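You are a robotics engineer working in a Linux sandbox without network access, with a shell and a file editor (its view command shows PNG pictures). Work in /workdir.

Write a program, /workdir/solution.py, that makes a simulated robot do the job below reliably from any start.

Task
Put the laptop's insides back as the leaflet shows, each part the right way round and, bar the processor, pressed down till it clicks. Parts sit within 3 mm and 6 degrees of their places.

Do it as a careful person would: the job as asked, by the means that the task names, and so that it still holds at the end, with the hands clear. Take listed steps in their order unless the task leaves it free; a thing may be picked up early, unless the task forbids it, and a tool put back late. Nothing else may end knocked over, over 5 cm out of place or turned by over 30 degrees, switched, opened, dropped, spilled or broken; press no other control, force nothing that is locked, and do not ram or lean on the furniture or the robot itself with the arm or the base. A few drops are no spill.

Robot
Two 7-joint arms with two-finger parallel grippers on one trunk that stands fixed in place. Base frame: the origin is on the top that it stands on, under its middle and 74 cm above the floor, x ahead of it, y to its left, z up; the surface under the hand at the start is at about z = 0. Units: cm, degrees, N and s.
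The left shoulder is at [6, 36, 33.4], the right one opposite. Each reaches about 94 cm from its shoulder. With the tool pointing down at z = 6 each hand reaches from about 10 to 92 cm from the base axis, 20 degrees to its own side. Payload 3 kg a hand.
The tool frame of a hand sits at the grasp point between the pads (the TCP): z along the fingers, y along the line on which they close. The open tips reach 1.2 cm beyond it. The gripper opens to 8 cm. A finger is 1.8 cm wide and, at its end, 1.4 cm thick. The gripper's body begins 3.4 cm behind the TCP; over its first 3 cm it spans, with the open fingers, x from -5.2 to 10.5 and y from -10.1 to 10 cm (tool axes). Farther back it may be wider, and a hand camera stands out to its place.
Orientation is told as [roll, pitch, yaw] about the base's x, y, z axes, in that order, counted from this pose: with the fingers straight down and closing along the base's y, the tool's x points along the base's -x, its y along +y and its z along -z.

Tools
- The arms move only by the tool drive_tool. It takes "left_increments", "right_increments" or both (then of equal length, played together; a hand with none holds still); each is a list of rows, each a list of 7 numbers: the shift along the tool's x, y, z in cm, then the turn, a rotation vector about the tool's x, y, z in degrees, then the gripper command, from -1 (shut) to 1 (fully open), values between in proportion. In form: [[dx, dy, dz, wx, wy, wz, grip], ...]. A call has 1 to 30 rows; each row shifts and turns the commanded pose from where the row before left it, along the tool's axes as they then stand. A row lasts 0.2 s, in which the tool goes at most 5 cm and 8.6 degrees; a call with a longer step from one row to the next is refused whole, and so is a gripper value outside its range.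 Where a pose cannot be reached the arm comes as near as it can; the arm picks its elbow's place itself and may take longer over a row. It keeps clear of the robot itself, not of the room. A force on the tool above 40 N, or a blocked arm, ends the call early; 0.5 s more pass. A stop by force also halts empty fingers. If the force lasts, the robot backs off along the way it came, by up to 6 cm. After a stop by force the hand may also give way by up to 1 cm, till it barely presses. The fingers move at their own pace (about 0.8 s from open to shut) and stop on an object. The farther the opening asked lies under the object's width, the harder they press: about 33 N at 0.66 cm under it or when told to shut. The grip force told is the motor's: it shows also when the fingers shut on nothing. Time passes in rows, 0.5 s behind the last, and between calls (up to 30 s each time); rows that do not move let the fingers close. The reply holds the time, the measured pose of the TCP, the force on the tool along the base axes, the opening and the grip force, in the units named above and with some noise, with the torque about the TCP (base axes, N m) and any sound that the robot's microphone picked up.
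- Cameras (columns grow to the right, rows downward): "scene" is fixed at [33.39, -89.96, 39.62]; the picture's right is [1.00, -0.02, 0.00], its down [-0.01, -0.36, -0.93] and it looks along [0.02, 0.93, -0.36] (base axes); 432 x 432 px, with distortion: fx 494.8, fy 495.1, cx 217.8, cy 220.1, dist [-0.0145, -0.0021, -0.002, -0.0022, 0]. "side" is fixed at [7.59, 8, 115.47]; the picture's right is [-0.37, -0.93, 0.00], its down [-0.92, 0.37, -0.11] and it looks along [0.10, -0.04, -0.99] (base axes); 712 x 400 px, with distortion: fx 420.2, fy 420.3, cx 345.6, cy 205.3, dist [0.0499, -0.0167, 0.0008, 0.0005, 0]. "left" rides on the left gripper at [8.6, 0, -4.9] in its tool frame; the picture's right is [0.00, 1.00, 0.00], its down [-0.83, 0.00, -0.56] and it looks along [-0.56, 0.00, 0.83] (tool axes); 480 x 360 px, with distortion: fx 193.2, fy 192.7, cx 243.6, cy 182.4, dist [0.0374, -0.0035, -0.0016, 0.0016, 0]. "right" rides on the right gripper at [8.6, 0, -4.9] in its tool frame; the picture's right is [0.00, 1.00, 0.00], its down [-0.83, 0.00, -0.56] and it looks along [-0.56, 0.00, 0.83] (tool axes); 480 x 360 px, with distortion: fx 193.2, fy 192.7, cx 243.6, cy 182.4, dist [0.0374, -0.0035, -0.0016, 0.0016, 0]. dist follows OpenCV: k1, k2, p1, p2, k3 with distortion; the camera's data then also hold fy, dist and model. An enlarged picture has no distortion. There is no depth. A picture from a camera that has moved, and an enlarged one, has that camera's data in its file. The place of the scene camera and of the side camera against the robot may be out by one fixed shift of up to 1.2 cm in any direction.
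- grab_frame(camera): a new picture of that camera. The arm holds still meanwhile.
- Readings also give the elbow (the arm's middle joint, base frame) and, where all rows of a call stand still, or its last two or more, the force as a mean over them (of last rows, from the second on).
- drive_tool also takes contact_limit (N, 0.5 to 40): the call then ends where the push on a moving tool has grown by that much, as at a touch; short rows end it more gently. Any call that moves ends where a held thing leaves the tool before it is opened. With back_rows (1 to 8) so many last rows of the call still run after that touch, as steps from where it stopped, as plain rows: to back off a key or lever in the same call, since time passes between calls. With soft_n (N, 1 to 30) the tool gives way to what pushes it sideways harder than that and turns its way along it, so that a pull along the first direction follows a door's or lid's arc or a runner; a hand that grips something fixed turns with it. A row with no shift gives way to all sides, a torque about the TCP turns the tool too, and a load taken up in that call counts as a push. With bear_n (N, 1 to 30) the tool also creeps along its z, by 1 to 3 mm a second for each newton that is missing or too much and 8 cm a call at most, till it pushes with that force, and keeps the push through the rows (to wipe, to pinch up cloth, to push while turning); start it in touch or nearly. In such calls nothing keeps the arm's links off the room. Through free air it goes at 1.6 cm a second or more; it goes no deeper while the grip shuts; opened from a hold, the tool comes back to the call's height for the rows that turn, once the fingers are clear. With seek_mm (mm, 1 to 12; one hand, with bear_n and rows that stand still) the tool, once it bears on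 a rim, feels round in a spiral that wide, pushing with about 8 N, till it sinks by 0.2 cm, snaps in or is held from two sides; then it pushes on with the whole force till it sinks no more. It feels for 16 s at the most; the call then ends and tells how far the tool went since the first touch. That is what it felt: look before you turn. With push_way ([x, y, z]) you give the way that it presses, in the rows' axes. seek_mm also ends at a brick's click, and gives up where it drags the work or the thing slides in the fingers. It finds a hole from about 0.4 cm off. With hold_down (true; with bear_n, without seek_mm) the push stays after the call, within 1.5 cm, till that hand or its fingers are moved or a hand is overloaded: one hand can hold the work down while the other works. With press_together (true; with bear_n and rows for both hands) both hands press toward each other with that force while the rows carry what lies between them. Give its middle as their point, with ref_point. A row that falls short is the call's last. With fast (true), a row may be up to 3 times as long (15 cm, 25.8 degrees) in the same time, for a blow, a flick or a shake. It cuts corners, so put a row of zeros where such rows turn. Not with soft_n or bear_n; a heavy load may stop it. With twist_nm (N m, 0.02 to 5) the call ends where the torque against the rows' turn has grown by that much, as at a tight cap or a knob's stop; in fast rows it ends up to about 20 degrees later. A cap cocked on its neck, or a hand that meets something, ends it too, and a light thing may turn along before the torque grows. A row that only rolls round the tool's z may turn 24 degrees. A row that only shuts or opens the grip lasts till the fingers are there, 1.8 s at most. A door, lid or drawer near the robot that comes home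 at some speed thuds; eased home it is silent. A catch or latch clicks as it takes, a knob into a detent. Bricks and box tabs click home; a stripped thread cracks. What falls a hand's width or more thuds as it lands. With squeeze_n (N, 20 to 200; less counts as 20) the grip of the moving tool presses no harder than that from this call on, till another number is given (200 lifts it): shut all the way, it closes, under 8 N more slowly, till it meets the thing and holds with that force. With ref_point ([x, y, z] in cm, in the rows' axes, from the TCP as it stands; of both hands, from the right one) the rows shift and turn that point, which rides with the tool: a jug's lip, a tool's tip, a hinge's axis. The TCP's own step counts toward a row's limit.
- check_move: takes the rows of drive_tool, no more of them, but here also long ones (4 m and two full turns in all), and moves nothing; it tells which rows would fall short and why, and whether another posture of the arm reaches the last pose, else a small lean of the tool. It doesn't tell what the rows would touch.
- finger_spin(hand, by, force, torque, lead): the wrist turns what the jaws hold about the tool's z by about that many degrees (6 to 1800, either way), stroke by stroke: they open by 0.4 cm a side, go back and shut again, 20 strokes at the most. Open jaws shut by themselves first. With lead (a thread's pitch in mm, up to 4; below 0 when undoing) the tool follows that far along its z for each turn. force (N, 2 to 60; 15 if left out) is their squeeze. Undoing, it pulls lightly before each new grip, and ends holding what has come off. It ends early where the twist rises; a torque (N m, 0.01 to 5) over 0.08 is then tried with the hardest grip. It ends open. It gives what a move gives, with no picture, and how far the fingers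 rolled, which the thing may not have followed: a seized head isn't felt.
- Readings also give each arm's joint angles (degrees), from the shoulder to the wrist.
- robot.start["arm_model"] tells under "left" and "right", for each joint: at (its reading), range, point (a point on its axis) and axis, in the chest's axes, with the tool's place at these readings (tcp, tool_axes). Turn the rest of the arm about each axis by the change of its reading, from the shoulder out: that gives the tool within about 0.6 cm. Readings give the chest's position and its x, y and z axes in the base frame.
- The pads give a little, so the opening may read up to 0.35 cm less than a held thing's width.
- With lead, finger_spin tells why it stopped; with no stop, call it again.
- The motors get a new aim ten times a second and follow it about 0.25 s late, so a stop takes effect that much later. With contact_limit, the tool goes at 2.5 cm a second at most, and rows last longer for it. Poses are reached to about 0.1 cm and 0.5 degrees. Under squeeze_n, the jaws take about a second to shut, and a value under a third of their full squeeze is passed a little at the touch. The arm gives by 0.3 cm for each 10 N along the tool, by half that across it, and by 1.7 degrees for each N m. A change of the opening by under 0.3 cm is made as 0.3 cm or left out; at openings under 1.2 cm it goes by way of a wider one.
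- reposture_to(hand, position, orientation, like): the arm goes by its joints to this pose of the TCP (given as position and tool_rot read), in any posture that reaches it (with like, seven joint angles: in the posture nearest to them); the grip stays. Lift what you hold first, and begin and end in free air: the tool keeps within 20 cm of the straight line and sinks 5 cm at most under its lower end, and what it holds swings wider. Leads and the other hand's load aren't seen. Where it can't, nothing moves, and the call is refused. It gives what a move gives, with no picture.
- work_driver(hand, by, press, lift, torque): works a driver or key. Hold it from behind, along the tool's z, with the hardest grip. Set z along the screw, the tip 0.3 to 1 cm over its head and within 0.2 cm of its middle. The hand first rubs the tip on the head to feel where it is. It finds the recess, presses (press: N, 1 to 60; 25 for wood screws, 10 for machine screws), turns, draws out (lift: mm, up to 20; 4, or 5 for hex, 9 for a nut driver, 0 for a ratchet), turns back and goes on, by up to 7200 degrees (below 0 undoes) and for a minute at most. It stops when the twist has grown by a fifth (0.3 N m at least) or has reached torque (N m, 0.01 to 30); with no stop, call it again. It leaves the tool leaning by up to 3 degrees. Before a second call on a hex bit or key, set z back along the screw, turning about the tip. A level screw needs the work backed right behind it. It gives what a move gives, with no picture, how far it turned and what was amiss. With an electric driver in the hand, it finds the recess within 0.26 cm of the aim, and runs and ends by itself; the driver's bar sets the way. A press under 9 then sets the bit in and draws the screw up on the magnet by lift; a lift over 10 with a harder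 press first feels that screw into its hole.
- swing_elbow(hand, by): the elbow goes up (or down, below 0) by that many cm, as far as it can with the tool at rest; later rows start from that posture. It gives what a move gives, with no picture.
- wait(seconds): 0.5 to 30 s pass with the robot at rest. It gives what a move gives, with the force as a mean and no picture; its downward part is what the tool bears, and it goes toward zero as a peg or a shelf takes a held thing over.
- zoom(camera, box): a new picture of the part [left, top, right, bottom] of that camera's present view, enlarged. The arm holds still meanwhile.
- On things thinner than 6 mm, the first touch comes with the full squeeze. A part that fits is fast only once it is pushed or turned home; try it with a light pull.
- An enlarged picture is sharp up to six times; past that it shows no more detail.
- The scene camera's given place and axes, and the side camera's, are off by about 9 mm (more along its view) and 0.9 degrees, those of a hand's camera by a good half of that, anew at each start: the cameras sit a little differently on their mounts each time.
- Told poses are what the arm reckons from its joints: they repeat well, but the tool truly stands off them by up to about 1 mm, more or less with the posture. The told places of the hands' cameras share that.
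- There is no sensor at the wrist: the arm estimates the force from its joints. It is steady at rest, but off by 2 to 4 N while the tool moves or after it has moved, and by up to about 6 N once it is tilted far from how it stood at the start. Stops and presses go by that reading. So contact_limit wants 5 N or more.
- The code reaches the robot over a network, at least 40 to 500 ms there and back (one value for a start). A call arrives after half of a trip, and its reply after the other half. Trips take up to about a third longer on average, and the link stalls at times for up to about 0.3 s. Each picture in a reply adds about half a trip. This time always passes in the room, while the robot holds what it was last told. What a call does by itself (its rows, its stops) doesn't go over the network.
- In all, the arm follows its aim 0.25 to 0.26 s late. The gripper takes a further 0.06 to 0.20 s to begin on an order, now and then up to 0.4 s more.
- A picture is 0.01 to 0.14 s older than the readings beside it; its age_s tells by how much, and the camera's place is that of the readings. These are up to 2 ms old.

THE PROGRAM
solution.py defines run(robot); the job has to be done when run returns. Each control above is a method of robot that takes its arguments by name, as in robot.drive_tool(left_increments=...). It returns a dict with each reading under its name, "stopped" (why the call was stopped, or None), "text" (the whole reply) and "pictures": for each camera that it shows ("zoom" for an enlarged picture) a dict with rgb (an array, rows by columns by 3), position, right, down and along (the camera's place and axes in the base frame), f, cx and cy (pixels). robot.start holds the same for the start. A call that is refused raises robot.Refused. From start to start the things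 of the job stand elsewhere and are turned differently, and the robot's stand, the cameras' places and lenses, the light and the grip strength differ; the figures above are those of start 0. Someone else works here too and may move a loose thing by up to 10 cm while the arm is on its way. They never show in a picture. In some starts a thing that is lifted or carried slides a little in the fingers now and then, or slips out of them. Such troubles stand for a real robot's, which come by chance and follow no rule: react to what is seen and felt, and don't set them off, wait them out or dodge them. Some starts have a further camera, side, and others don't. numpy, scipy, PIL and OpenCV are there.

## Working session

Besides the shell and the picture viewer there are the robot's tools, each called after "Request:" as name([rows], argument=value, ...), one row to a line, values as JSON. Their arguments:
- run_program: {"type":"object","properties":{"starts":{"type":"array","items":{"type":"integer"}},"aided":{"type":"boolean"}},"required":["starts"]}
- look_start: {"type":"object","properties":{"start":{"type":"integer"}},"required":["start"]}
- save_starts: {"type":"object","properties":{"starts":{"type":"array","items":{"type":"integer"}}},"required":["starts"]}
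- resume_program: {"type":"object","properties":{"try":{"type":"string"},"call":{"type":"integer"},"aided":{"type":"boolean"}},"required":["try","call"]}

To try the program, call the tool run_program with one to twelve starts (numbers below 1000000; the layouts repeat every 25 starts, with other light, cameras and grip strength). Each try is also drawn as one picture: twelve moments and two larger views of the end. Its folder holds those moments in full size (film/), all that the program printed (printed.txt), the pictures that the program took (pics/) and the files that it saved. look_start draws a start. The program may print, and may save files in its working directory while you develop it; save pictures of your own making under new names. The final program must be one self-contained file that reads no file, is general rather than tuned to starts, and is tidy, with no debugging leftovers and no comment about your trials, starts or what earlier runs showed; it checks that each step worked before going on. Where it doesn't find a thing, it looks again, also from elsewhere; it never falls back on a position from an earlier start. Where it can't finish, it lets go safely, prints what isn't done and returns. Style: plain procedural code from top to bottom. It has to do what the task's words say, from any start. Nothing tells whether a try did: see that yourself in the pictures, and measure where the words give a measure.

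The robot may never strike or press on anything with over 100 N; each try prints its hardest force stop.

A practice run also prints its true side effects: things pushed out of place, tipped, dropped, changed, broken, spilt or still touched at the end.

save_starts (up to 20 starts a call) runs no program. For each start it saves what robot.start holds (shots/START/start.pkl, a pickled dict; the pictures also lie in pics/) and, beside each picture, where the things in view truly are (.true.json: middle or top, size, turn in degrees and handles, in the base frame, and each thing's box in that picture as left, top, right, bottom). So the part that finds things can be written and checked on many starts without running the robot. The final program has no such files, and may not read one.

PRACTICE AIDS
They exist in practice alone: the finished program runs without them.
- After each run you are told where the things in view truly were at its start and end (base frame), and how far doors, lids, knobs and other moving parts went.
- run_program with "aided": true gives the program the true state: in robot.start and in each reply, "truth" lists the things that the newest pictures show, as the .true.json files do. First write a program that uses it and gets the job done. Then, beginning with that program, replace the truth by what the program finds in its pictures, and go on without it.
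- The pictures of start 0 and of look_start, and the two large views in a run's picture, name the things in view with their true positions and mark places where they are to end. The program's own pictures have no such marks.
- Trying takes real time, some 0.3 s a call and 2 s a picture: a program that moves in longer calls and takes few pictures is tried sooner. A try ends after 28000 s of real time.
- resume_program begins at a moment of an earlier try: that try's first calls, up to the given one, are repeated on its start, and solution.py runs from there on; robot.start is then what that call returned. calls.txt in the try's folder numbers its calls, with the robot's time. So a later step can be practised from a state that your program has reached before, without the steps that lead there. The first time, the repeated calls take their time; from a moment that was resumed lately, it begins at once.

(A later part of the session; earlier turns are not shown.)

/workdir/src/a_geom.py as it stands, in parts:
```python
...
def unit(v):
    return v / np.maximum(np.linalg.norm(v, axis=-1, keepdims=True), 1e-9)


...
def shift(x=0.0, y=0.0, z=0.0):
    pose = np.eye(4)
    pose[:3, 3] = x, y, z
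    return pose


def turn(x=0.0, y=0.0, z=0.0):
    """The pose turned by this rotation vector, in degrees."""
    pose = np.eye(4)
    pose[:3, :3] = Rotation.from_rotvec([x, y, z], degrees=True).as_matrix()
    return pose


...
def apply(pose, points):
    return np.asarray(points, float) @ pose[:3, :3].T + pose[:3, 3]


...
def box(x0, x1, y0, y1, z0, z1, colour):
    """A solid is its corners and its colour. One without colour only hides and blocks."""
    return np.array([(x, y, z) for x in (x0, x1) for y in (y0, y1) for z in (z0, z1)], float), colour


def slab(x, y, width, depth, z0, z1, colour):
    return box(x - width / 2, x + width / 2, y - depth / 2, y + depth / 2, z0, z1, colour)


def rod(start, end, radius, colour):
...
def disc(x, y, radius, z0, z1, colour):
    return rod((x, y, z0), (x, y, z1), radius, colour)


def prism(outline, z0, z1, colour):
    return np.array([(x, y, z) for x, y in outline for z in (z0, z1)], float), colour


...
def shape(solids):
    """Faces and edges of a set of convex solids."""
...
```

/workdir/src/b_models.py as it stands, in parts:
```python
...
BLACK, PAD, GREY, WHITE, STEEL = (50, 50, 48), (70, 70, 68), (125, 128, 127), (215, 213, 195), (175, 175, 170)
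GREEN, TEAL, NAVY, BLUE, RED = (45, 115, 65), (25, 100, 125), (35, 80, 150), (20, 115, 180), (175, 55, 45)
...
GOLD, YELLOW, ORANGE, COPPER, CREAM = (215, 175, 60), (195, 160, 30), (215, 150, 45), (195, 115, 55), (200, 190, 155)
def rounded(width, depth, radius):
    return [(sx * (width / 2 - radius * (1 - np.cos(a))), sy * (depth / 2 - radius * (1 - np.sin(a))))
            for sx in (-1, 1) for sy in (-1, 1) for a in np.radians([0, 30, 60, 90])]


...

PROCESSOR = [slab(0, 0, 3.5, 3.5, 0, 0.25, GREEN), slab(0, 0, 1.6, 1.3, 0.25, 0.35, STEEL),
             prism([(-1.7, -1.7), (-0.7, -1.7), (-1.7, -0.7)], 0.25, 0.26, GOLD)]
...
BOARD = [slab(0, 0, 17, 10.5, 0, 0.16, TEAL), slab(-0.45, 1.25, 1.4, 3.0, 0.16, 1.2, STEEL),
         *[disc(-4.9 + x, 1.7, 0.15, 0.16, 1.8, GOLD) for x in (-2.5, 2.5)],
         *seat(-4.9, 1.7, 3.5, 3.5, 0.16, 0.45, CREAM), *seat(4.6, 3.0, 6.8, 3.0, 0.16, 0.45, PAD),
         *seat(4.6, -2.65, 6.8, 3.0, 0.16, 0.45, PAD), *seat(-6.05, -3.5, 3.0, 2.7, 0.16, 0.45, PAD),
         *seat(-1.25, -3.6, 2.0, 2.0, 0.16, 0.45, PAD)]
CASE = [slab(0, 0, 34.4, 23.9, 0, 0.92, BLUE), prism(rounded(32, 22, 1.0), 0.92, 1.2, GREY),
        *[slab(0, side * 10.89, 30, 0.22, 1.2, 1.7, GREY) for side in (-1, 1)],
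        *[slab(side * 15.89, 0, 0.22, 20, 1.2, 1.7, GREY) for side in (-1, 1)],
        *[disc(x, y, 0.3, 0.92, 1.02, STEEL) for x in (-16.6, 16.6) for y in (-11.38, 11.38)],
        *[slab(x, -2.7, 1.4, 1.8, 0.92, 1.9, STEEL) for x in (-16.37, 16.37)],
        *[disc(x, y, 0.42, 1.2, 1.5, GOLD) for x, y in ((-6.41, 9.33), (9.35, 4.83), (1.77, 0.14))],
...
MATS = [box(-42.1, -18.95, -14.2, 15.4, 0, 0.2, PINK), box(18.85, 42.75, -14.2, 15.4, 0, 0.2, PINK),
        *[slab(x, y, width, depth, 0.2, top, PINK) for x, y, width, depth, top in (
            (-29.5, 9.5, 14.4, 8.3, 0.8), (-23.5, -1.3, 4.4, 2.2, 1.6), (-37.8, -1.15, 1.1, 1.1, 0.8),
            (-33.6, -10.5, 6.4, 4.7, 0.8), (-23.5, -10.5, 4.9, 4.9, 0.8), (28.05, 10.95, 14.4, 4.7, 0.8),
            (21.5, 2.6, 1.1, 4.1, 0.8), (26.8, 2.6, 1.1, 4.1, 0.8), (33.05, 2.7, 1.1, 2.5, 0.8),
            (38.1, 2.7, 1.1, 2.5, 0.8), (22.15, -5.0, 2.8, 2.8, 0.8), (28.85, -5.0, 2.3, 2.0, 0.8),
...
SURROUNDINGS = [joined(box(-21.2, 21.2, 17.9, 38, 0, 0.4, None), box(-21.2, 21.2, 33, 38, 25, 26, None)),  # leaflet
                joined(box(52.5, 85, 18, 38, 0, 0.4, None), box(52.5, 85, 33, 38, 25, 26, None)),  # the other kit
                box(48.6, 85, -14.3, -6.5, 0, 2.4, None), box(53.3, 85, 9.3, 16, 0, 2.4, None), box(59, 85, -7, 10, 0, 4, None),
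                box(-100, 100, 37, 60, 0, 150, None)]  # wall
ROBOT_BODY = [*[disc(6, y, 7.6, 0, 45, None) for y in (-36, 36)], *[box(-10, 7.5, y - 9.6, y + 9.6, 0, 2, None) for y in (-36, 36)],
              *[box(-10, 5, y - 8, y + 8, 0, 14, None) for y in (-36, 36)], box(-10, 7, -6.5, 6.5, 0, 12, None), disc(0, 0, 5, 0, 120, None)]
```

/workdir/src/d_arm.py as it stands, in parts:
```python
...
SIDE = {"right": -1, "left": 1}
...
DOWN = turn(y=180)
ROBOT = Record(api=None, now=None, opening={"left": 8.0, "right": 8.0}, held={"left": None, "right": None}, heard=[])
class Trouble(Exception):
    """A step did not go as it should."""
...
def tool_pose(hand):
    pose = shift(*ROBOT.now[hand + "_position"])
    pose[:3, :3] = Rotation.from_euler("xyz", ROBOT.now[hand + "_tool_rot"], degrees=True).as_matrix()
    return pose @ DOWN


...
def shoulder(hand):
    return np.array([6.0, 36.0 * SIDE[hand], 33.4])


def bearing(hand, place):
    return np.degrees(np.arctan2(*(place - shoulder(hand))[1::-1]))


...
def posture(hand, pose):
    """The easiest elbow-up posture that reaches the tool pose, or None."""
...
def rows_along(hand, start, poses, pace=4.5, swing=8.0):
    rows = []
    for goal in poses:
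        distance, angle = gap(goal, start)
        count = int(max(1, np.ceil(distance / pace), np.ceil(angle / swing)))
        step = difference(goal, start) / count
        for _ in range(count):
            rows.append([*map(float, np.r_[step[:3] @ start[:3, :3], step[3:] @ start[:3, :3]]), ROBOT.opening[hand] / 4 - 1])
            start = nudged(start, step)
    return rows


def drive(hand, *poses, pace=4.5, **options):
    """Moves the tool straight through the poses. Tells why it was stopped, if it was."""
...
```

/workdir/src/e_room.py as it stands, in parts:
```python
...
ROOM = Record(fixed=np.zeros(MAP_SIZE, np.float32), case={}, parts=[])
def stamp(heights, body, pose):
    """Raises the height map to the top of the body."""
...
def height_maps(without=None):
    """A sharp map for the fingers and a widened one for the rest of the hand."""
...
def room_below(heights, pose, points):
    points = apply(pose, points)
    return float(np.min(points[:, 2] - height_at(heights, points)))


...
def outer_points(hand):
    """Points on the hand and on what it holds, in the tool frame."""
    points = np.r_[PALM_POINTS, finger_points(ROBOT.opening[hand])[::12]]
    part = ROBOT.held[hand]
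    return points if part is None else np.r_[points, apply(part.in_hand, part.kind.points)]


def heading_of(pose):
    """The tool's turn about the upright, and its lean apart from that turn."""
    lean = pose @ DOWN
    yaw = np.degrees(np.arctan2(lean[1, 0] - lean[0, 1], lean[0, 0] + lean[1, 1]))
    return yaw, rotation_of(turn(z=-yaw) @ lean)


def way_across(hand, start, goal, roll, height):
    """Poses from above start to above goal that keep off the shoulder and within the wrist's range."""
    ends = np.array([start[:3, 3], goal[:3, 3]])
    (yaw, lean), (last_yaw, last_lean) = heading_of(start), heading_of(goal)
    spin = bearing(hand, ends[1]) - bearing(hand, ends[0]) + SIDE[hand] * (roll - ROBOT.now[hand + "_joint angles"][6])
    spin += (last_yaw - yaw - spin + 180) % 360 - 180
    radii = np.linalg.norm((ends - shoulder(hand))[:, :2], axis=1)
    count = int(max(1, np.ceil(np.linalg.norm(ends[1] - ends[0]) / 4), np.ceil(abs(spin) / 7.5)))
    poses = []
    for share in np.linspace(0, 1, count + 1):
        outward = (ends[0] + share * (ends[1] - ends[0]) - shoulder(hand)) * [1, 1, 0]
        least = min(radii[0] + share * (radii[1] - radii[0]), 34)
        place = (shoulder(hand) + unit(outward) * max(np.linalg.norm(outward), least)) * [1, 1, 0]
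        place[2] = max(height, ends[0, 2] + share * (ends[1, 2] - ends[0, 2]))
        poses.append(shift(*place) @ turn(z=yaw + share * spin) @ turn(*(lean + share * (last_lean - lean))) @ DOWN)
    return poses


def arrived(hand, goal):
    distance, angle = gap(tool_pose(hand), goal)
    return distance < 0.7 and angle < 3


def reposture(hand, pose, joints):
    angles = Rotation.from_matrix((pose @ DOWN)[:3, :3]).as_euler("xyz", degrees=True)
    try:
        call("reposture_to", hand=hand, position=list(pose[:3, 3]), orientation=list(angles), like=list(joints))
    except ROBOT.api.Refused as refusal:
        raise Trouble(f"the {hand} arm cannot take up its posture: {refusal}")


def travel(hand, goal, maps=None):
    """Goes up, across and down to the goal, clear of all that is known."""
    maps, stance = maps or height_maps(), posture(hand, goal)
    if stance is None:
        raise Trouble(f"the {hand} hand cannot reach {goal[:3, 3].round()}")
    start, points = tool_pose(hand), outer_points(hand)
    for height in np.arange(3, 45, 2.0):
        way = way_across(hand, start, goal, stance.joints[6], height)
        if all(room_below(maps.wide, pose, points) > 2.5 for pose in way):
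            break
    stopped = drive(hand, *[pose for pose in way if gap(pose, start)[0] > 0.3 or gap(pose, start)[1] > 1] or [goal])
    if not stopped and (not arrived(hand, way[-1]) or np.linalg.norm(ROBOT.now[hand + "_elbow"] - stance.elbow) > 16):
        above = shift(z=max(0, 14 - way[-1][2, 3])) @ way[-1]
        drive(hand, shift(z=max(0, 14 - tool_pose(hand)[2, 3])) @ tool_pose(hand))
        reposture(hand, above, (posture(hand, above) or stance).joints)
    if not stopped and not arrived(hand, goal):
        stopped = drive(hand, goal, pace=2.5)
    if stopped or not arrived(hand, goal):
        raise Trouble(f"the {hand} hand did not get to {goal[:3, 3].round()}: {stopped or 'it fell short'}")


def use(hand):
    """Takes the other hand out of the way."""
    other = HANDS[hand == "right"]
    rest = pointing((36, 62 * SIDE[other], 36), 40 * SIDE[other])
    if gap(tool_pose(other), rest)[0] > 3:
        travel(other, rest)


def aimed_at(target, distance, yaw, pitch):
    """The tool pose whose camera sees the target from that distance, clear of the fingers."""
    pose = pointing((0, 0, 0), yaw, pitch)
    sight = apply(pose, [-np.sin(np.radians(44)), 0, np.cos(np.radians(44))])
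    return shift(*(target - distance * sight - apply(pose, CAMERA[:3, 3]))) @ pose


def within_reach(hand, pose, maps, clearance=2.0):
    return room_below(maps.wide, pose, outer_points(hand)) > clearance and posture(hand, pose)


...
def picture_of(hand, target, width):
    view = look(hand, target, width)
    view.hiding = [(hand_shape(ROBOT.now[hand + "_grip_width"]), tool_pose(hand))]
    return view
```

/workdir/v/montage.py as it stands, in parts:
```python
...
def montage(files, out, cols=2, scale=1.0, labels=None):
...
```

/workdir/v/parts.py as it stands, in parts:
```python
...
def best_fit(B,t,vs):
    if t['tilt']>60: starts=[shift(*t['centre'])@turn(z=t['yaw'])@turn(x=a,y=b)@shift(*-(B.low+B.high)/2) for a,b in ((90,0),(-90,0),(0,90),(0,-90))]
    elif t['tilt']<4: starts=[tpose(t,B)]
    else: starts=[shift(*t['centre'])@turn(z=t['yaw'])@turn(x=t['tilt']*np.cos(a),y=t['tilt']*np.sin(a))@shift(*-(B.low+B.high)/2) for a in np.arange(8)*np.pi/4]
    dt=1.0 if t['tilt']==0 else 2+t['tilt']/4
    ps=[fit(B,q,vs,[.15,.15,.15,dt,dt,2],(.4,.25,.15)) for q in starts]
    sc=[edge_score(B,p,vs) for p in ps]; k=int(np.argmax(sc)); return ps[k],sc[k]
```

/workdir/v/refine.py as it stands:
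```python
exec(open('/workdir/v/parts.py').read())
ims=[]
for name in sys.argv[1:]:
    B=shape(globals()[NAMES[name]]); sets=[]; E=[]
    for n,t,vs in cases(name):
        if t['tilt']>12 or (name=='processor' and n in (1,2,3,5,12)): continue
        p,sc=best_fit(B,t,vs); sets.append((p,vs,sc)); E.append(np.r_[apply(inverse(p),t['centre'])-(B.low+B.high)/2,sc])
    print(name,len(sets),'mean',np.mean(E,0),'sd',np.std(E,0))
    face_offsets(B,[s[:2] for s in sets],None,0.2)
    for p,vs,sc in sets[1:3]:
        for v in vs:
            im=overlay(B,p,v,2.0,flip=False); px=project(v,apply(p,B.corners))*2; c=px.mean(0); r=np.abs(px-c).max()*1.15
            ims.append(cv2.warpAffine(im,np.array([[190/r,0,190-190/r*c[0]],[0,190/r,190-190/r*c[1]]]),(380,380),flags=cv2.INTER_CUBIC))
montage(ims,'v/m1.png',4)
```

View /workdir/v/m1.png

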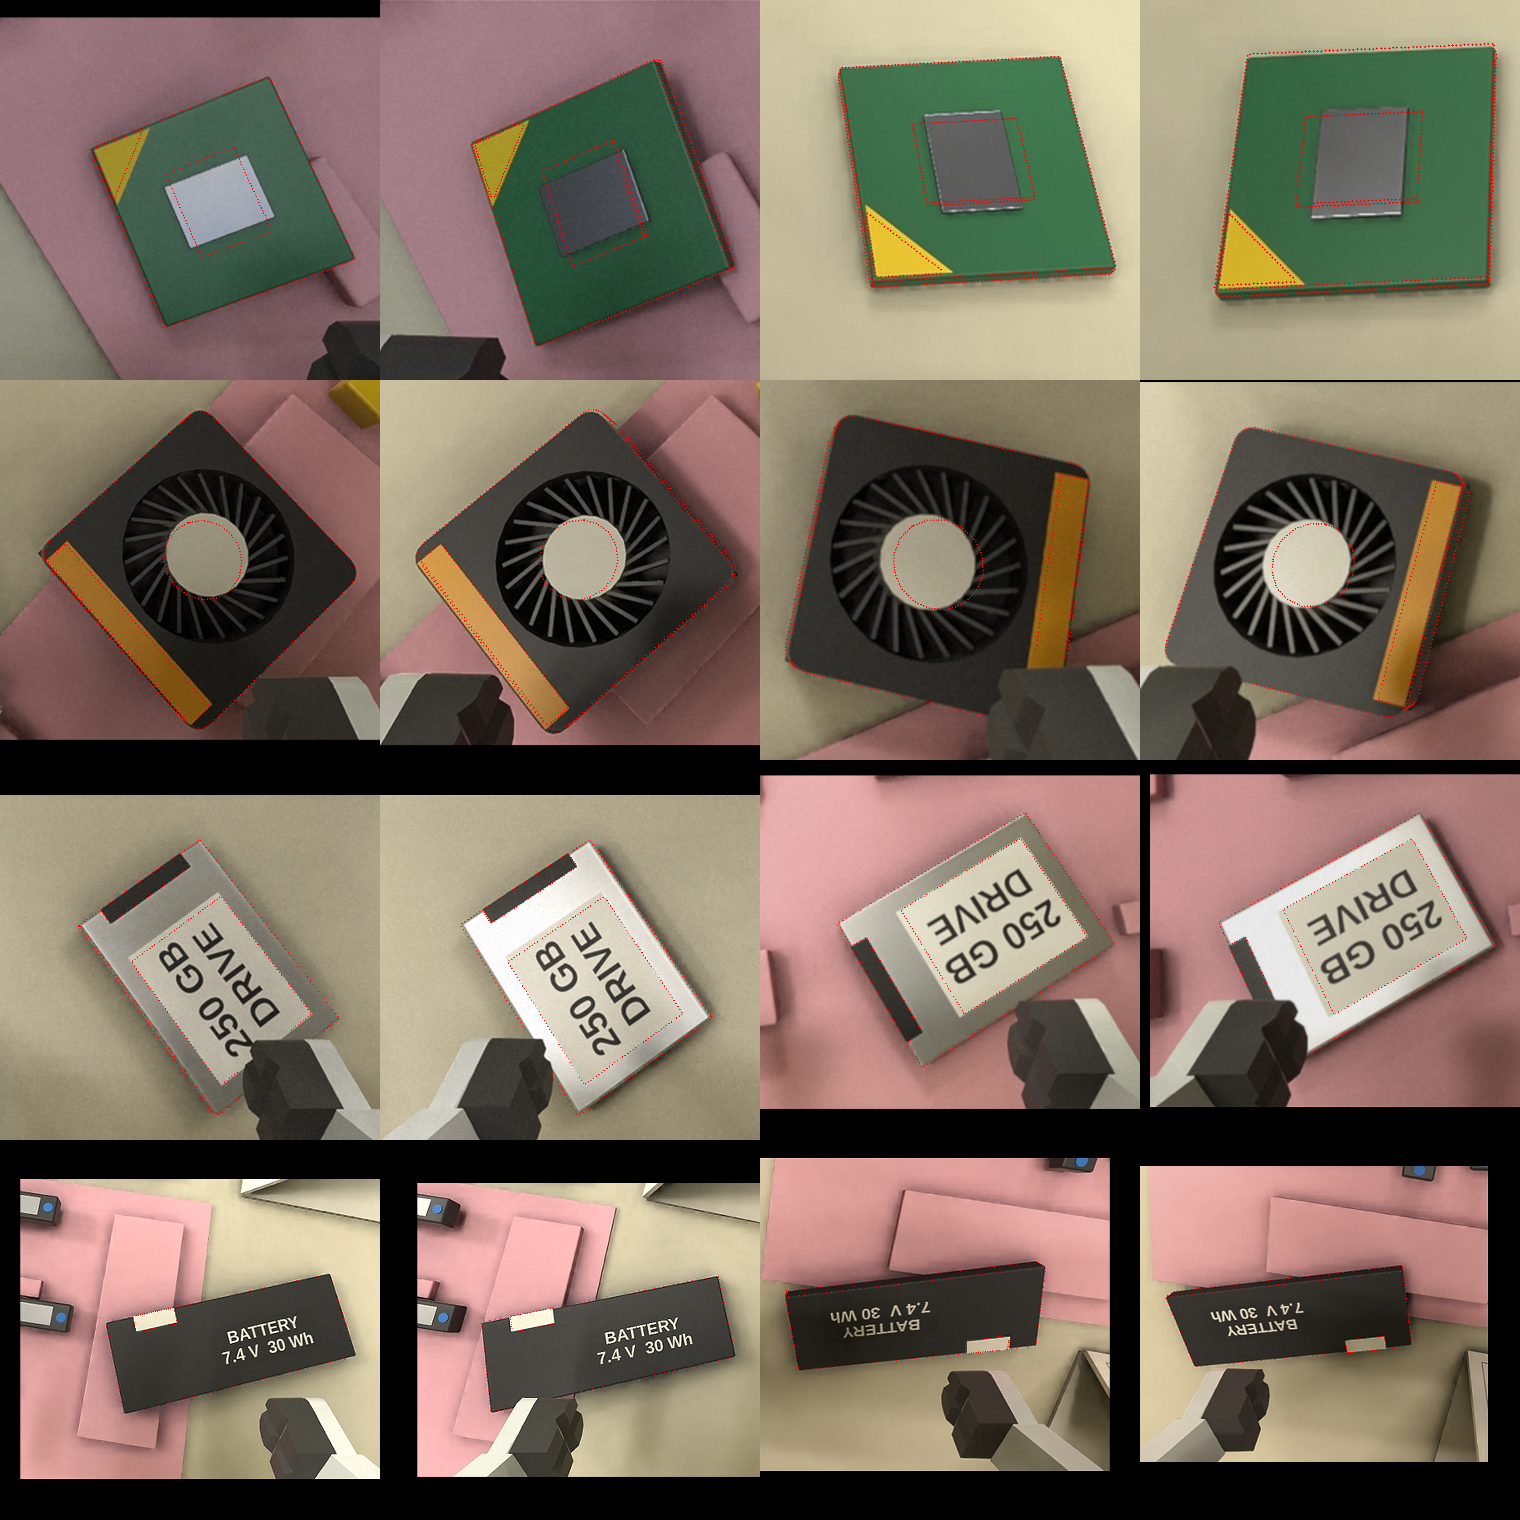

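```bash
cd /workdir; python3 v/refine.py speaker 'lid hinge' 'power jack' 'port board' 'memory stick' 'radio card' 'coin cell'; python3 -c "
import cv2
im=cv2.imread('/workdir/v/m1.png'); import numpy as np
t=[im[r*380:(r+1)*380,c*380:(c+1)*380] for r in range(7) for c in range(4)]
import sys; sys.path.insert(0,'/workdir/v'); from montage import montage
montage([x.copy() for x in t],'/workdir/v/m1.png',6,0.7)"
```

```text
speaker 19 mean [-0.   -0.04  0.01  0.51] sd [0.04 0.04 0.05 0.04]
  0 [-0.   0.   0.6] x0=-0.83(+0.07) x1=0.83(-0.07) y0=-2.35(+0.05) y1=2.35(-0.05) z0=-0.16(-0.16) z1=1.12(+0.02)
  1 [0.  0.  1.1] x0=-0.59 x1=0.60 y0=-1.30 y1=1.30 z1=1.13(+0.02)
  2 [0.  1.9 1.1] cxy=[0.  1.9] dr=-0.00 z1=1.17(+0.06)
  3 [ 0.  -1.9  1.1] cxy=[ 0.  -1.9] dr=-0.01 z1=1.17(+0.06)
lid hinge 16 mean [-0.   -0.   -0.    0.65] sd [0.07 0.06 0.08 0.06]
  0 [-0.   0.   0.2] x0=-1.58(+0.02) x1=1.59 y0=-0.68(+0.02) y1=0.68(-0.02) z0=-0.04(-0.04) z1=0.44(+0.04)
  1 [-0.   0.   0.8] cyz=[0.  0.8] dr=0.00 x0=-1.20 x1=1.21
power jack 7 mean [ 0.02 -0.03  0.05  0.59] sd [0.04 0.06 0.07 0.04]
  0 [-0.   0.   0.6] x0=-0.79 x1=0.78(-0.02) y0=-0.68(+0.02) y1=0.69 z0=0.06(+0.06) z1=1.20
  1 [0.6 0.  1.1] x0=0.30 x1=0.81 y0=-0.71 y1=0.71 z0=1.11(+0.06) z1=1.25(+0.03)
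port board 8 mean [ 0.01 -0.03  0.02  0.62] sd [0.05 0.04 0.03 0.03]
  0 [0.  0.  0.2] x0=-1.40 x1=1.39 y0=-1.99 y1=2.00 z0=0.31(+0.31) z1=0.32(+0.02)
  1 [0.7 1.  0.6] x0=0.02(+0.02) x1=1.37(-0.03) y0=0.25 y1=1.65 z0=0.85(+0.55) z1=1.04(+0.04)
  2 [ 0.7 -1.   0.6] x0=0.01 x1=1.39 y0=-1.66 y1=-0.25 z0=0.34(+0.04) z1=0.98(-0.02)
  3 [-0.9  0.   0.4] x0=-1.15 x1=-0.66 y0=-0.80 y1=0.80 z0=0.53(+0.23) z1=0.53(-0.02)
memory stick 24 mean [-0.   -0.03  0.06  0.78] sd [0.05 0.03 0.04 0.06]
  0 [0.  0.  0.2] x0=-3.39 x1=3.40 y0=-1.50 y1=1.50 z1=0.30
  1 [-0.  -1.3  0.3] x0=-3.18(+0.02) x1=3.18(-0.02) y0=-1.46(+0.03) y1=-1.10 z1=0.31
  2 [-2.4  0.3  0.4] x0=-3.01 x1=-1.79 y0=-0.55 y1=1.15 z0=0.36(+0.06) z1=0.39
  3 [-0.8  0.3  0.4] x0=-1.41 x1=-0.19 y0=-0.55 y1=1.15 z1=0.39
  4 [0.8 0.3 0.4] x0=0.19 x1=1.41 y0=-0.55 y1=1.15 z1=0.39
  5 [2.4 0.3 0.4] x0=1.79 x1=3.01 y0=-0.55 y1=1.15 z0=0.37(+0.07) z1=0.39
radio card 11 mean [ 0.01 -0.03  0.07  0.6 ] sd [0.05 0.04 0.06 0.07]
  0 [0.  0.  0.2] x0=-1.49 x1=1.49 y0=-1.35 y1=1.34 z0=0.31(+0.31) z1=0.34(+0.04)
  1 [-0.  -1.2  0.3] x0=-1.28(+0.02) x1=1.29 y0=-1.32 y1=-0.97 z1=0.32
  2 [0.  0.2 0.4] x0=-1.09 x1=1.09 y0=-0.50 y1=0.87(-0.13) z0=0.47(+0.17) z1=0.42
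coin cell 9 mean [-0.03 -0.01  0.01  0.56] sd [0.07 0.05 0.05 0.2 ]Traceback (most recent call last):
  File "/workdir/v/refine.py", line 9, in <module>
    face_offsets(B,[s[:2] for s in sets],None,0.2)
    ~~~~~~~~~~~~^^^^^^^^^^^^^^^^^^^^^^^^^^^^^^^^^^
  File "<string>", line 19, in face_offsets
AttributeError: 'list' object has no attribute 'by_pose'
Traceback (most recent call last):
  File "<string>", line 6, in <module>
    montage([x.copy() for x in t],'/workdir/v/m1.png',6,0.7)
    ~~~~~~~^^^^^^^^^^^^^^^^^^^^^^^^^^^^^^^^^^^^^^^^^^^^^^^^^
  File "/workdir/v/montage.py", line 4, in montage
    ims=[cv2.resize(i,None,fx=scale,fy=scale,interpolation=cv2.INTER_CUBIC if scale>1 else cv2.INTER_AREA) for i in ims]
         ~~~~~~~~~~^^^^^^^^^^^^^^^^^^^^^^^^^^^^^^^^^^^^^^^^^^^^^^^^^^^^^^^^^^^^^^^^^^^^^^^^^^^^^^^^^^^^^^^
cv2.error: OpenCV(4.12.0) /io/opencv/modules/imgproc/src/resize.cpp:4208: error: (-215:Assertion failed) !ssize.empty() in function 'resize'
```

View /workdir/v/m1.png

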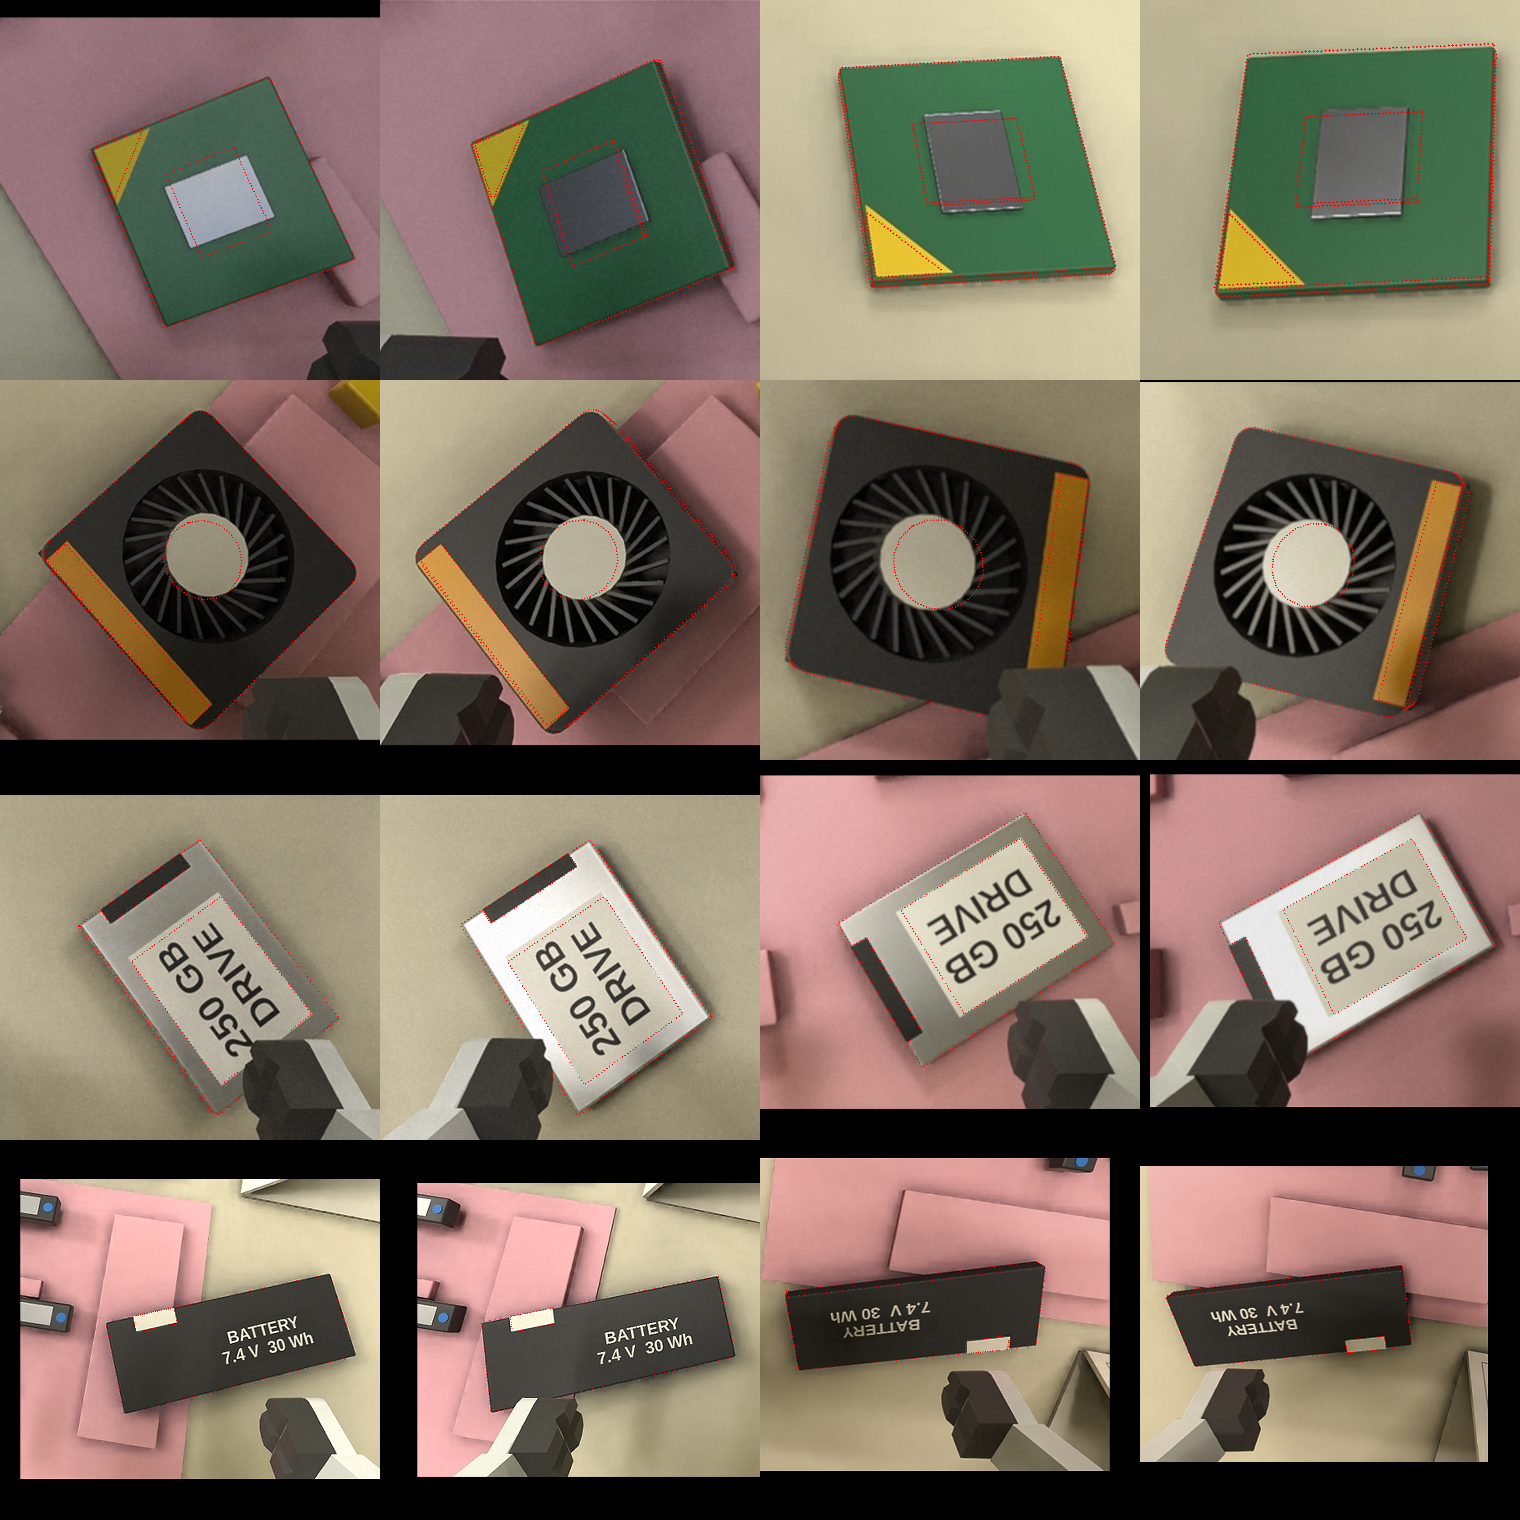

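```bash
cd /workdir; python3 - <<'P'
s=open('src/b_models.py').read()
a=s.index('PROCESSOR = ['); b=s.index('SINK = ')
s=s[:a]+'''PROCESSOR = [slab(0, 0, 3.5, 3.5, 0.08, 0.3, GREEN), slab(0, 0, 1.25, 1.58, 0.3, 0.39, STEEL),
             prism([(-1.72, -1.72), (-0.55, -1.72), (-1.72, -0.55)], 0.3, 0.31, GOLD), slab(0, 0, 3.2, 3.2, 0, 0.08, None)]
FAN = [prism(rounded(5.6, 5.6, 0.4), 0, 1.1, BLACK), box(-2.5, 2.5, 2.04, 2.75, 1.1, 1.11, ORANGE),
       disc(0, -0.3, 1.0, 1.1, 1.11, WHITE)]
DRIVE = [slab(0, 0, 7.8, 5.4, 0, 0.8, STEEL), box(-3.2, 2, -2, 2, 0.8, 0.82, WHITE),
         box(3.3, 3.91, -1.8, 1.8, 0.8, 0.82, BLACK)]
BATTERY = [slab(0, 0, 15, 5.4, 0, 0.9, BLACK), box(-5.83, -3.2, 1.72, 2.7, 0.9, 0.93, WHITE)]
SPEAKER = [slab(0, 0, 1.72, 4.74, 0, 1.1, BLACK), slab(0, 0, 1.2, 2.6, 1.1, 1.12, STEEL),
           disc(0, 1.9, 0.32, 1.1, 1.15, BLUE), disc(0, -1.9, 0.32, 1.1, 1.15, BLUE)]
HINGE = [slab(0, 0, 3.2, 1.4, 0, 0.45, STEEL), rod((-1.2, 0, 0.8), (1.2, 0, 0.8), 0.45, STEEL)]
JACK = [slab(0, 0, 1.6, 1.4, 0, 1.2, YELLOW), box(0.3, 0.81, -0.71, 0.71, 1.1, 1.23, BLACK)]
PORTS = [slab(0, 0, 2.8, 4.0, 0.15, 0.32, RED), box(0, 1.4, 0.25, 1.65, 0.32, 1.0, STEEL),
         box(0, 1.4, -1.65, -0.25, 0.32, 1.0, STEEL), box(-1.15, -0.65, -0.8, 0.8, 0.32, 0.55, WHITE),
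         slab(0, 0, 2.4, 3.6, 0, 0.15, None)]
MEMORY = [slab(0, 0, 6.8, 3.0, 0, 0.3, GREEN), box(-3.18, 3.18, -1.46, -1.1, 0.3, 0.31, GOLD),
          *[slab(x, 0.3, 1.22, 1.7, 0.3, 0.4, BLACK) for x in (-2.4, -0.8, 0.8, 2.4)]]
RADIO = [slab(0, 0, 3.0, 2.7, 0, 0.32, NAVY), box(-1.28, 1.28, -1.32, -0.97, 0.32, 0.33, GOLD),
         box(-1.1, 1.1, -0.5, 0.87, 0.32, 0.42, STEEL)]
COIN = [disc(0, 0, 1.0, 0, 0.32, STEEL), disc(0, 0, 0.7, 0.32, 0.33, WHITE)]
'''+s[b:]
open('src/b_models.py','w').write(s)
s=open('v/refine.py').read()
s=s.replace("p,sc=best_fit(B,t,vs); sets","p,sc=best_fit(B,t,vs)\n        if sc<0.2: continue\n        sets").replace("montage(ims,'v/m1.png',4)","montage(ims,'v/m1.png',4,0.8)").replace("sets[1:3]","sets[3:4] if len(sys.argv)>5 else sets[1:3]")
open('v/refine.py','w').write(s)
P
python3 v/refine.py speaker 'lid hinge' 'power jack' 'port board' 'radio card' 'coin cell' 'heat sink' 'main board' | grep -A12 -E 'coin|heat|main'
```

```text
coin cell 8 mean [-0.03 -0.01  0.02  0.63] sd [0.07 0.05 0.05 0.03]
  0 [0.  0.  0.2] cxy=[-0. -0.] dr=-0.02 z0=0.32(+0.32) z1=0.34(+0.02)
  1 [0.  0.  0.3] cxy=[-0.  0.] dr=0.01 z1=0.35(+0.02)
heat sink 10 mean [-0.13 -0.    0.12  0.52] sd [0.05 0.05 0.09 0.04]
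  0 [-0.   0.   0.1] x0=-3.08(+0.02) x1=3.10 y0=-1.49 y1=1.49 z0=0.08(+0.08) z1=0.20(-0.02)
  1 [0.  0.  0.7] x0=-1.25(+0.03) x1=1.28 y0=-1.26(+0.02) y1=1.26(-0.02) z0=0.27(+0.05) z1=1.12(+0.02)
  2 [-2.6  0.9  0.6] cyz=[0.9  0.63] dr=-0.03 x1=-1.16(+0.14)
  3 [-4.9  0.3  0.6] cxy=[-4.96  0.33] dr=0.02
  4 [-8.5 -0.2  0.6] cyz=[-0.24  0.66] dr=0.00 x0=-11.02(-0.02)
  5 [-8.8 -0.2 -0.4] x0=-11.17(-0.02) x1=-6.59(-0.04) y0=-0.94 y1=0.51 z0=-1.23(+0.07) z1=0.39(-0.06)
  6 [-2.5 -0.   0.2] cxy=[-2.5 -0. ] dr=-0.02 z1=0.27(+0.04)
  7 [ 2.5 -0.   0.2] cxy=[ 2.51 -0.02] dr=-0.03 z1=0.22
main board 10 mean [-0.05  0.04  0.12  0.46] sd [0.06 0.04 0.06 0.04]
  0 [0.  0.  0.1] x0=-8.51 x1=8.48(-0.02) y0=-5.21(+0.04) y1=5.27(+0.02) z1=0.12(-0.04)
  1 [-0.4  1.2  0.7] x0=-1.12(+0.03) x1=0.24 y0=-0.23(+0.02) y1=2.72(-0.03) z0=1.28(+1.12) z1=1.31(+0.11)
  2 [-7.4  1.7  1. ] cxy=[-7.34  1.65] dr=0.02 z1=1.62(-0.18)
  3 [-2.4  1.7  1. ] cxy=[-2.38  1.65] dr=0.01 z1=1.68(-0.12)
  4 [-4.9  1.7  0.3] x0=-6.57(+0.05) x1=-3.12(+0.06) y0=-0.09(-0.07) y1=3.37(-0.05) z0=0.49(+0.33) z1=0.51(+0.06)
  13 [4.6 3.  0.3] x0=1.22 x1=7.93(-0.04) y0=1.51(-0.02) y1=4.41(-0.06) z0=0.15 z1=0.52(+0.07)
  22 [ 4.6 -2.6  0.3] x0=1.19(-0.04) x1=7.97 y0=-4.15(-0.03) y1=-1.19 z0=0.27(+0.11) z1=0.46
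  31 [-6.  -3.5  0.3] x0=-7.49(+0.03) x1=-4.57 y0=-4.78(+0.04) y1=-2.17 z0=0.21(+0.05) z1=0.54(+0.09)
  40 [-1.2 -3.6  0.3] x0=-2.23 x1=-0.27 y0=-4.54(+0.03) y1=-2.61(+0.02) z0=0.21(+0.05) z1=0.48(+0.03)
```

View /workdir/v/m1.png

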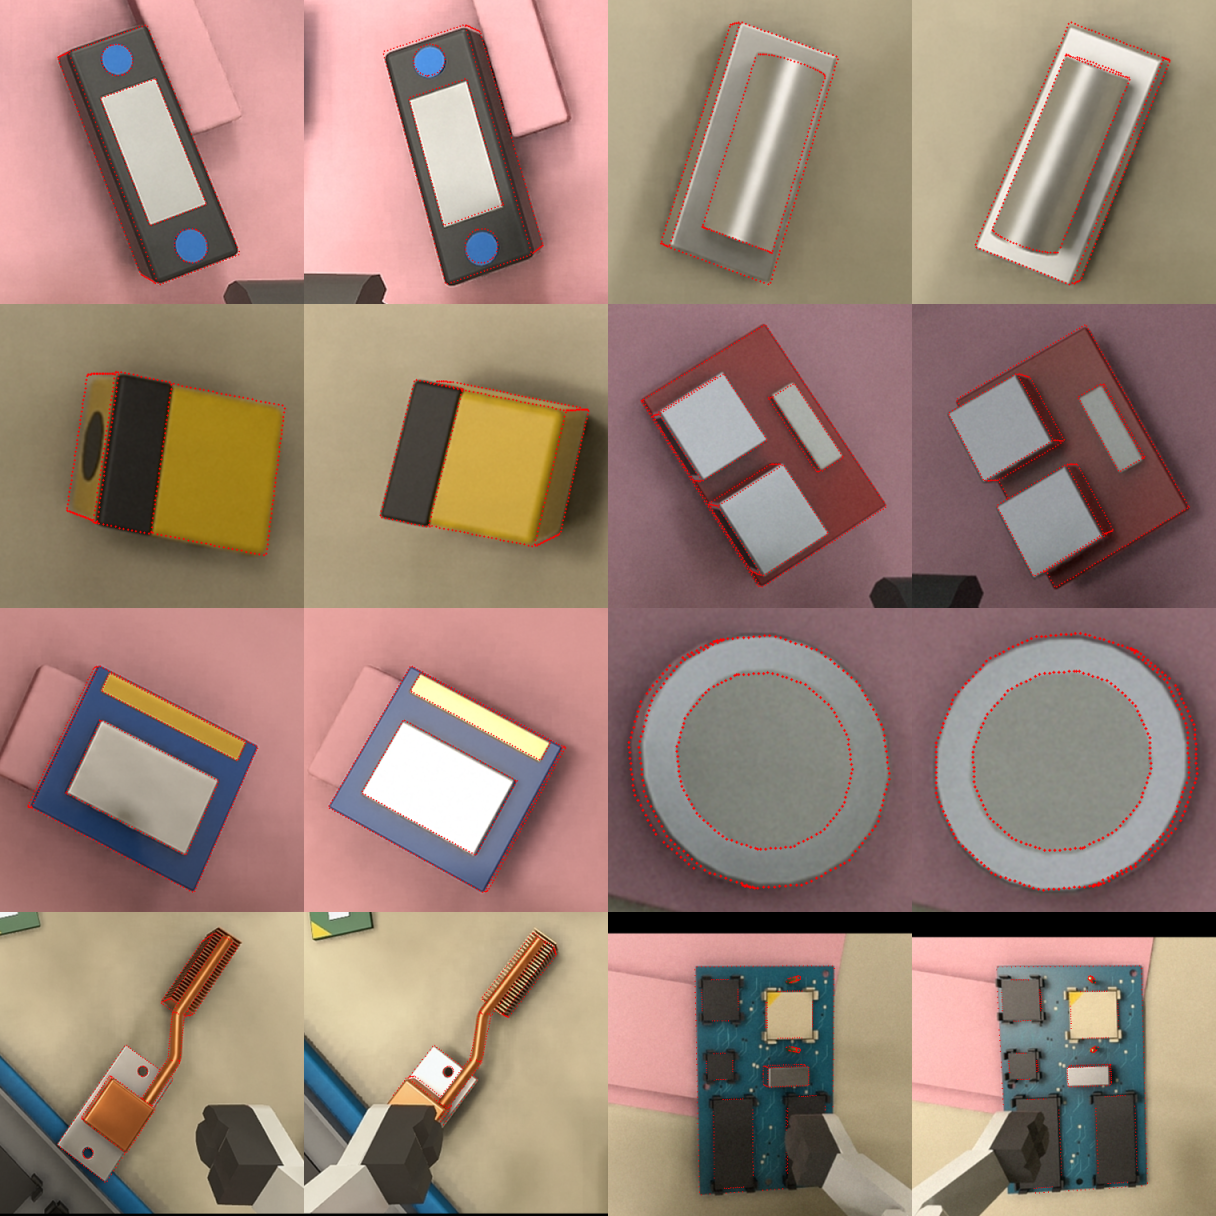

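```bash
cd /workdir; python3 - <<'P'
s=open('src/e_room.py').read()
a=s.index('def way_across'); b=s.index('def arrived')
s=s[:a]+'''def way_across(hand, start, goal, roll, height, farthest):
    """Poses from above start to above goal that keep off the shoulder and within the wrist's range."""
    ends = np.array([start[:3, 3], goal[:3, 3]])
    (yaw, lean), (last_yaw, last_lean) = heading_of(start), heading_of(goal)
    spin = bearing(hand, ends[1]) - bearing(hand, ends[0]) + SIDE[hand] * (roll - ROBOT.now[hand + "_joint angles"][6])
    spin += (last_yaw - yaw - spin + 180) % 360 - 180
    radii = np.linalg.norm((ends - shoulder(hand))[:, :2], axis=1)
    count = int(max(1, np.ceil(np.linalg.norm(ends[1] - ends[0]) / 4), np.ceil(abs(spin) / 7.5)))
    poses = []
    for share in np.linspace(0, 1, count + 1):
        outward = (ends[0] + share * (ends[1] - ends[0]) - shoulder(hand)) * [1, 1, 0]
        least = min(radii[0] + share * (radii[1] - radii[0]), 34)
        x, y, _ = shoulder(hand) + unit(outward) * max(np.linalg.norm(outward), least)
        place = shift(min(x, farthest), y, max(height, ends[0, 2] + share * (ends[1, 2] - ends[0, 2])))
        poses.append(place @ turn(z=yaw + share * spin) @ turn(*(lean + share * (last_lean - lean))) @ DOWN)
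    return [raised(start, poses[0][2, 3] - start[2, 3]), *poses, raised(goal, poses[-1][2, 3] - goal[2, 3])]


def raised(pose, by):
    return shift(z=by) @ pose


'''+s[b:]
a=s.index('def travel'); b=s.index('def use')
s=s[:a]+'''def travel(hand, goal, maps=None):
    """Goes up, across and down to the goal, clear of all that is known."""
    maps, stance = maps or height_maps(), posture(hand, goal)
    if stance is None:
        raise Trouble(f"the {hand} hand cannot reach {goal[:3, 3].round()}")
    start, points = tool_pose(hand), outer_points(hand)
    ways = (way_across(hand, start, goal, stance.joints[6], height, farthest)
            for lowest in (3, 23) for farthest in (90, 52, 45, 38) for height in range(lowest, lowest + 20, 2))
    way = next((way for way in ways if all(room_below(maps.wide, pose, points) > 2.0 for pose in way)), None)
    if way is None:
        raise Trouble(f"the {hand} hand has no clear way to {goal[:3, 3].round()}")
    stopped = drive(hand, *way)
    if not stopped and (not arrived(hand, way[-1]) or np.linalg.norm(ROBOT.now[hand + "_elbow"] - stance.elbow) > 16):
        above = raised(way[-1], max(0, 16 - way[-1][2, 3]))
        drive(hand, raised(tool_pose(hand), max(0, 16 - tool_pose(hand)[2, 3])))
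        reposture(hand, above, (posture(hand, above) or stance).joints)
    if not stopped and not arrived(hand, goal):
        stopped = drive(hand, goal, pace=2.5)
    if stopped or not arrived(hand, goal):
        raise Trouble(f"the {hand} hand did not get to {goal[:3, 3].round()}: {stopped or 'it fell short'}")


'''+s[b:]
open('src/e_room.py','w').write(s)
s=open('src/d_arm.py').read()
s=s.replace('''        count = int(max(1, np.ceil(distance / pace), np.ceil(angle / swing)))
''','''        if distance < 0.01 and angle < 0.05 and (rows or goal is not poses[-1]):
            continue
        count = int(max(1, np.ceil(distance / pace), np.ceil(angle / swing)))
''')
open('src/d_arm.py','w').write(s)
s=open('src/b_models.py').read()
s=s.replace("box(-100, 100, 37, 60, 0, 150, None)","box(-100, 100, 36, 60, 0, 150, None)")
open('src/b_models.py','w').write(s)
P
cat > src/x_base.py <<'P'
import pickle, time as _time
_log=open('log.txt','w')
def print(*a): _log.write(' '.join(map(str,a))+'\n'); _log.flush()
np.set_printoptions(precision=2,suppress=True,linewidth=170)
def pack(v): return dict(rgb=np.uint8(v.rgb),told=v.told,hand=v.hand,f=v.f,centre=v.centre,tool=tool_pose(v.hand),w=ROBOT.now[v.hand+'_grip_width'])
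P
cat > src/x_close.py <<'P'
def run(robot):
    ROBOT.api=robot; ROBOT.now=robot.start
    out={'v':[]}
    try: collect(robot,out)
    finally: pickle.dump(out,open('data.pkl','wb'))
def collect(robot,out):
    T={t['name']:t for t in robot.start['truth']}
    stamp(ROOM.fixed,shape(ROBOT_BODY),np.eye(4))
    F=shift(36.42,-6.04,0)@turn(z=-90)
    stamp(ROOM.fixed,shape(CASE+MATS+SURROUNDINGS),F)
    B=shift(45.92,23.45,0.8)@turn(z=-90)
    stamp(ROOM.fixed,shape(BOARD),B)
    maps=height_maps(); h='left'; use(h)
    def shots(targets,yaws,name):
        for yaw,pitch,d in yaws:
            c=targets[0]
            g=aimed_at(c,d,yaw,pitch)
            if not within_reach(h,g,maps,1.0): print('skip',name,yaw,pitch,room_below(maps.wide,g,outer_points(h))); continue
            try: travel(h,raised(g,2),maps); drive(h,g)
            except Trouble as e: print(e); continue
            out['v'].append((name,yaw,pitch,pack(picture_of(h,c,22))))
            for c in targets: out['v'].append((name,yaw,pitch,pack(picture_of(h,c,6))))
    Y=[(0,0,15),(-90,0,15),(180,-10,16),(90,44,12),(0,-15,17)]
    shots([apply(B,[-3.5,-3.5,.5]),apply(B,[-6,-3.5,.5]),apply(B,[-1.25,-3.5,.5]),apply(B,[-4.9,1.7,.5]),apply(B,[-1.5,1.7,.5])],Y,'board')
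    shots([apply(F,[-12.6,9.4,1.5]),apply(F,[-6.4,9.3,1.5]),apply(F,[-9.4,4.8,1.5])],Y,'case')
P
v/build base close
```

```text
(no output)
```

Request:
run_program(starts=[5], aided=true)

```text
start 5: the program ran to its end; ended at 50 s after 54 calls; force stops 0; side effects: none; picture: runs/025_start5/film.png
truly, at the start (base frame, cm): processor middle [34.4, -19.4, 1.1], turned 171.0 degrees; main board middle [45.9, 23.5, 1.7], turned -90.0 degrees; cooling fan middle [38.2, 36.9, 0.7], turned 86.0 degrees; hard drive middle [27.9, 36.4, 0.6], turned 63.0 degrees; flat battery middle [53.6, -40.1, 0.9], turned 98.0 degrees; speaker middle [40.5, -29.2, 0.8], turned -91.0 degrees; speaker middle [38.9, -32.7, 1.4], turned -90.0 degrees; lid hinge middle [35.0, -51.6, 0.6], turned -10.0 degrees; lid hinge middle [7.7, -23.7, 0.6], turned 24.0 degrees; power jack middle [54.8, 22.2, 0.6], turned -36.0 degrees; port board middle [37.9, -39.1, 1.3], turned -106.0 degrees; memory stick middle [24.6, -30.0, 1.0], turned -90.0 degrees; memory stick middle [24.6, -40.2, 1.0], turned -90.0 degrees; radio card middle [31.3, -35.1, 1.0], turned -98.0 degrees; coin cell middle [41.4, -47.2, 0.4], turned -83.0 degrees; heat sink middle [20.0, 5.2, 1.4], turned -73.0 degrees
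truly, at the end (base frame, cm): processor middle [34.4, -19.4, 1.1], turned 171.0 degrees; main board middle [45.9, 23.5, 1.7], turned -90.0 degrees; cooling fan middle [38.2, 36.9, 0.7], turned 86.0 degrees; hard drive middle [27.9, 36.4, 0.6], turned 63.0 degrees; flat battery middle [53.6, -40.1, 0.9], turned 98.0 degrees; speaker middle [40.5, -29.2, 0.8], turned -91.0 degrees; speaker middle [38.9, -32.7, 1.4], turned -90.0 degrees; lid hinge middle [35.0, -51.6, 0.6], turned -10.0 degrees; lid hinge middle [7.7, -23.7, 0.6], turned 24.0 degrees; power jack middle [54.8, 22.2, 0.6], turned -36.0 degrees; port board middle [37.9, -39.1, 1.3], turned -106.0 degrees; memory stick middle [24.6, -30.0, 1.0], turned -90.0 degrees; memory stick middle [24.6, -40.2, 1.0], turned -90.0 degrees; radio card middle [31.3, -35.1, 1.0], turned -98.0 degrees; coin cell middle [41.4, -47.2, 0.4], turned -83.0 degrees; heat sink middle [20.0, 5.2, 1.4], turned -73.0 degrees
```

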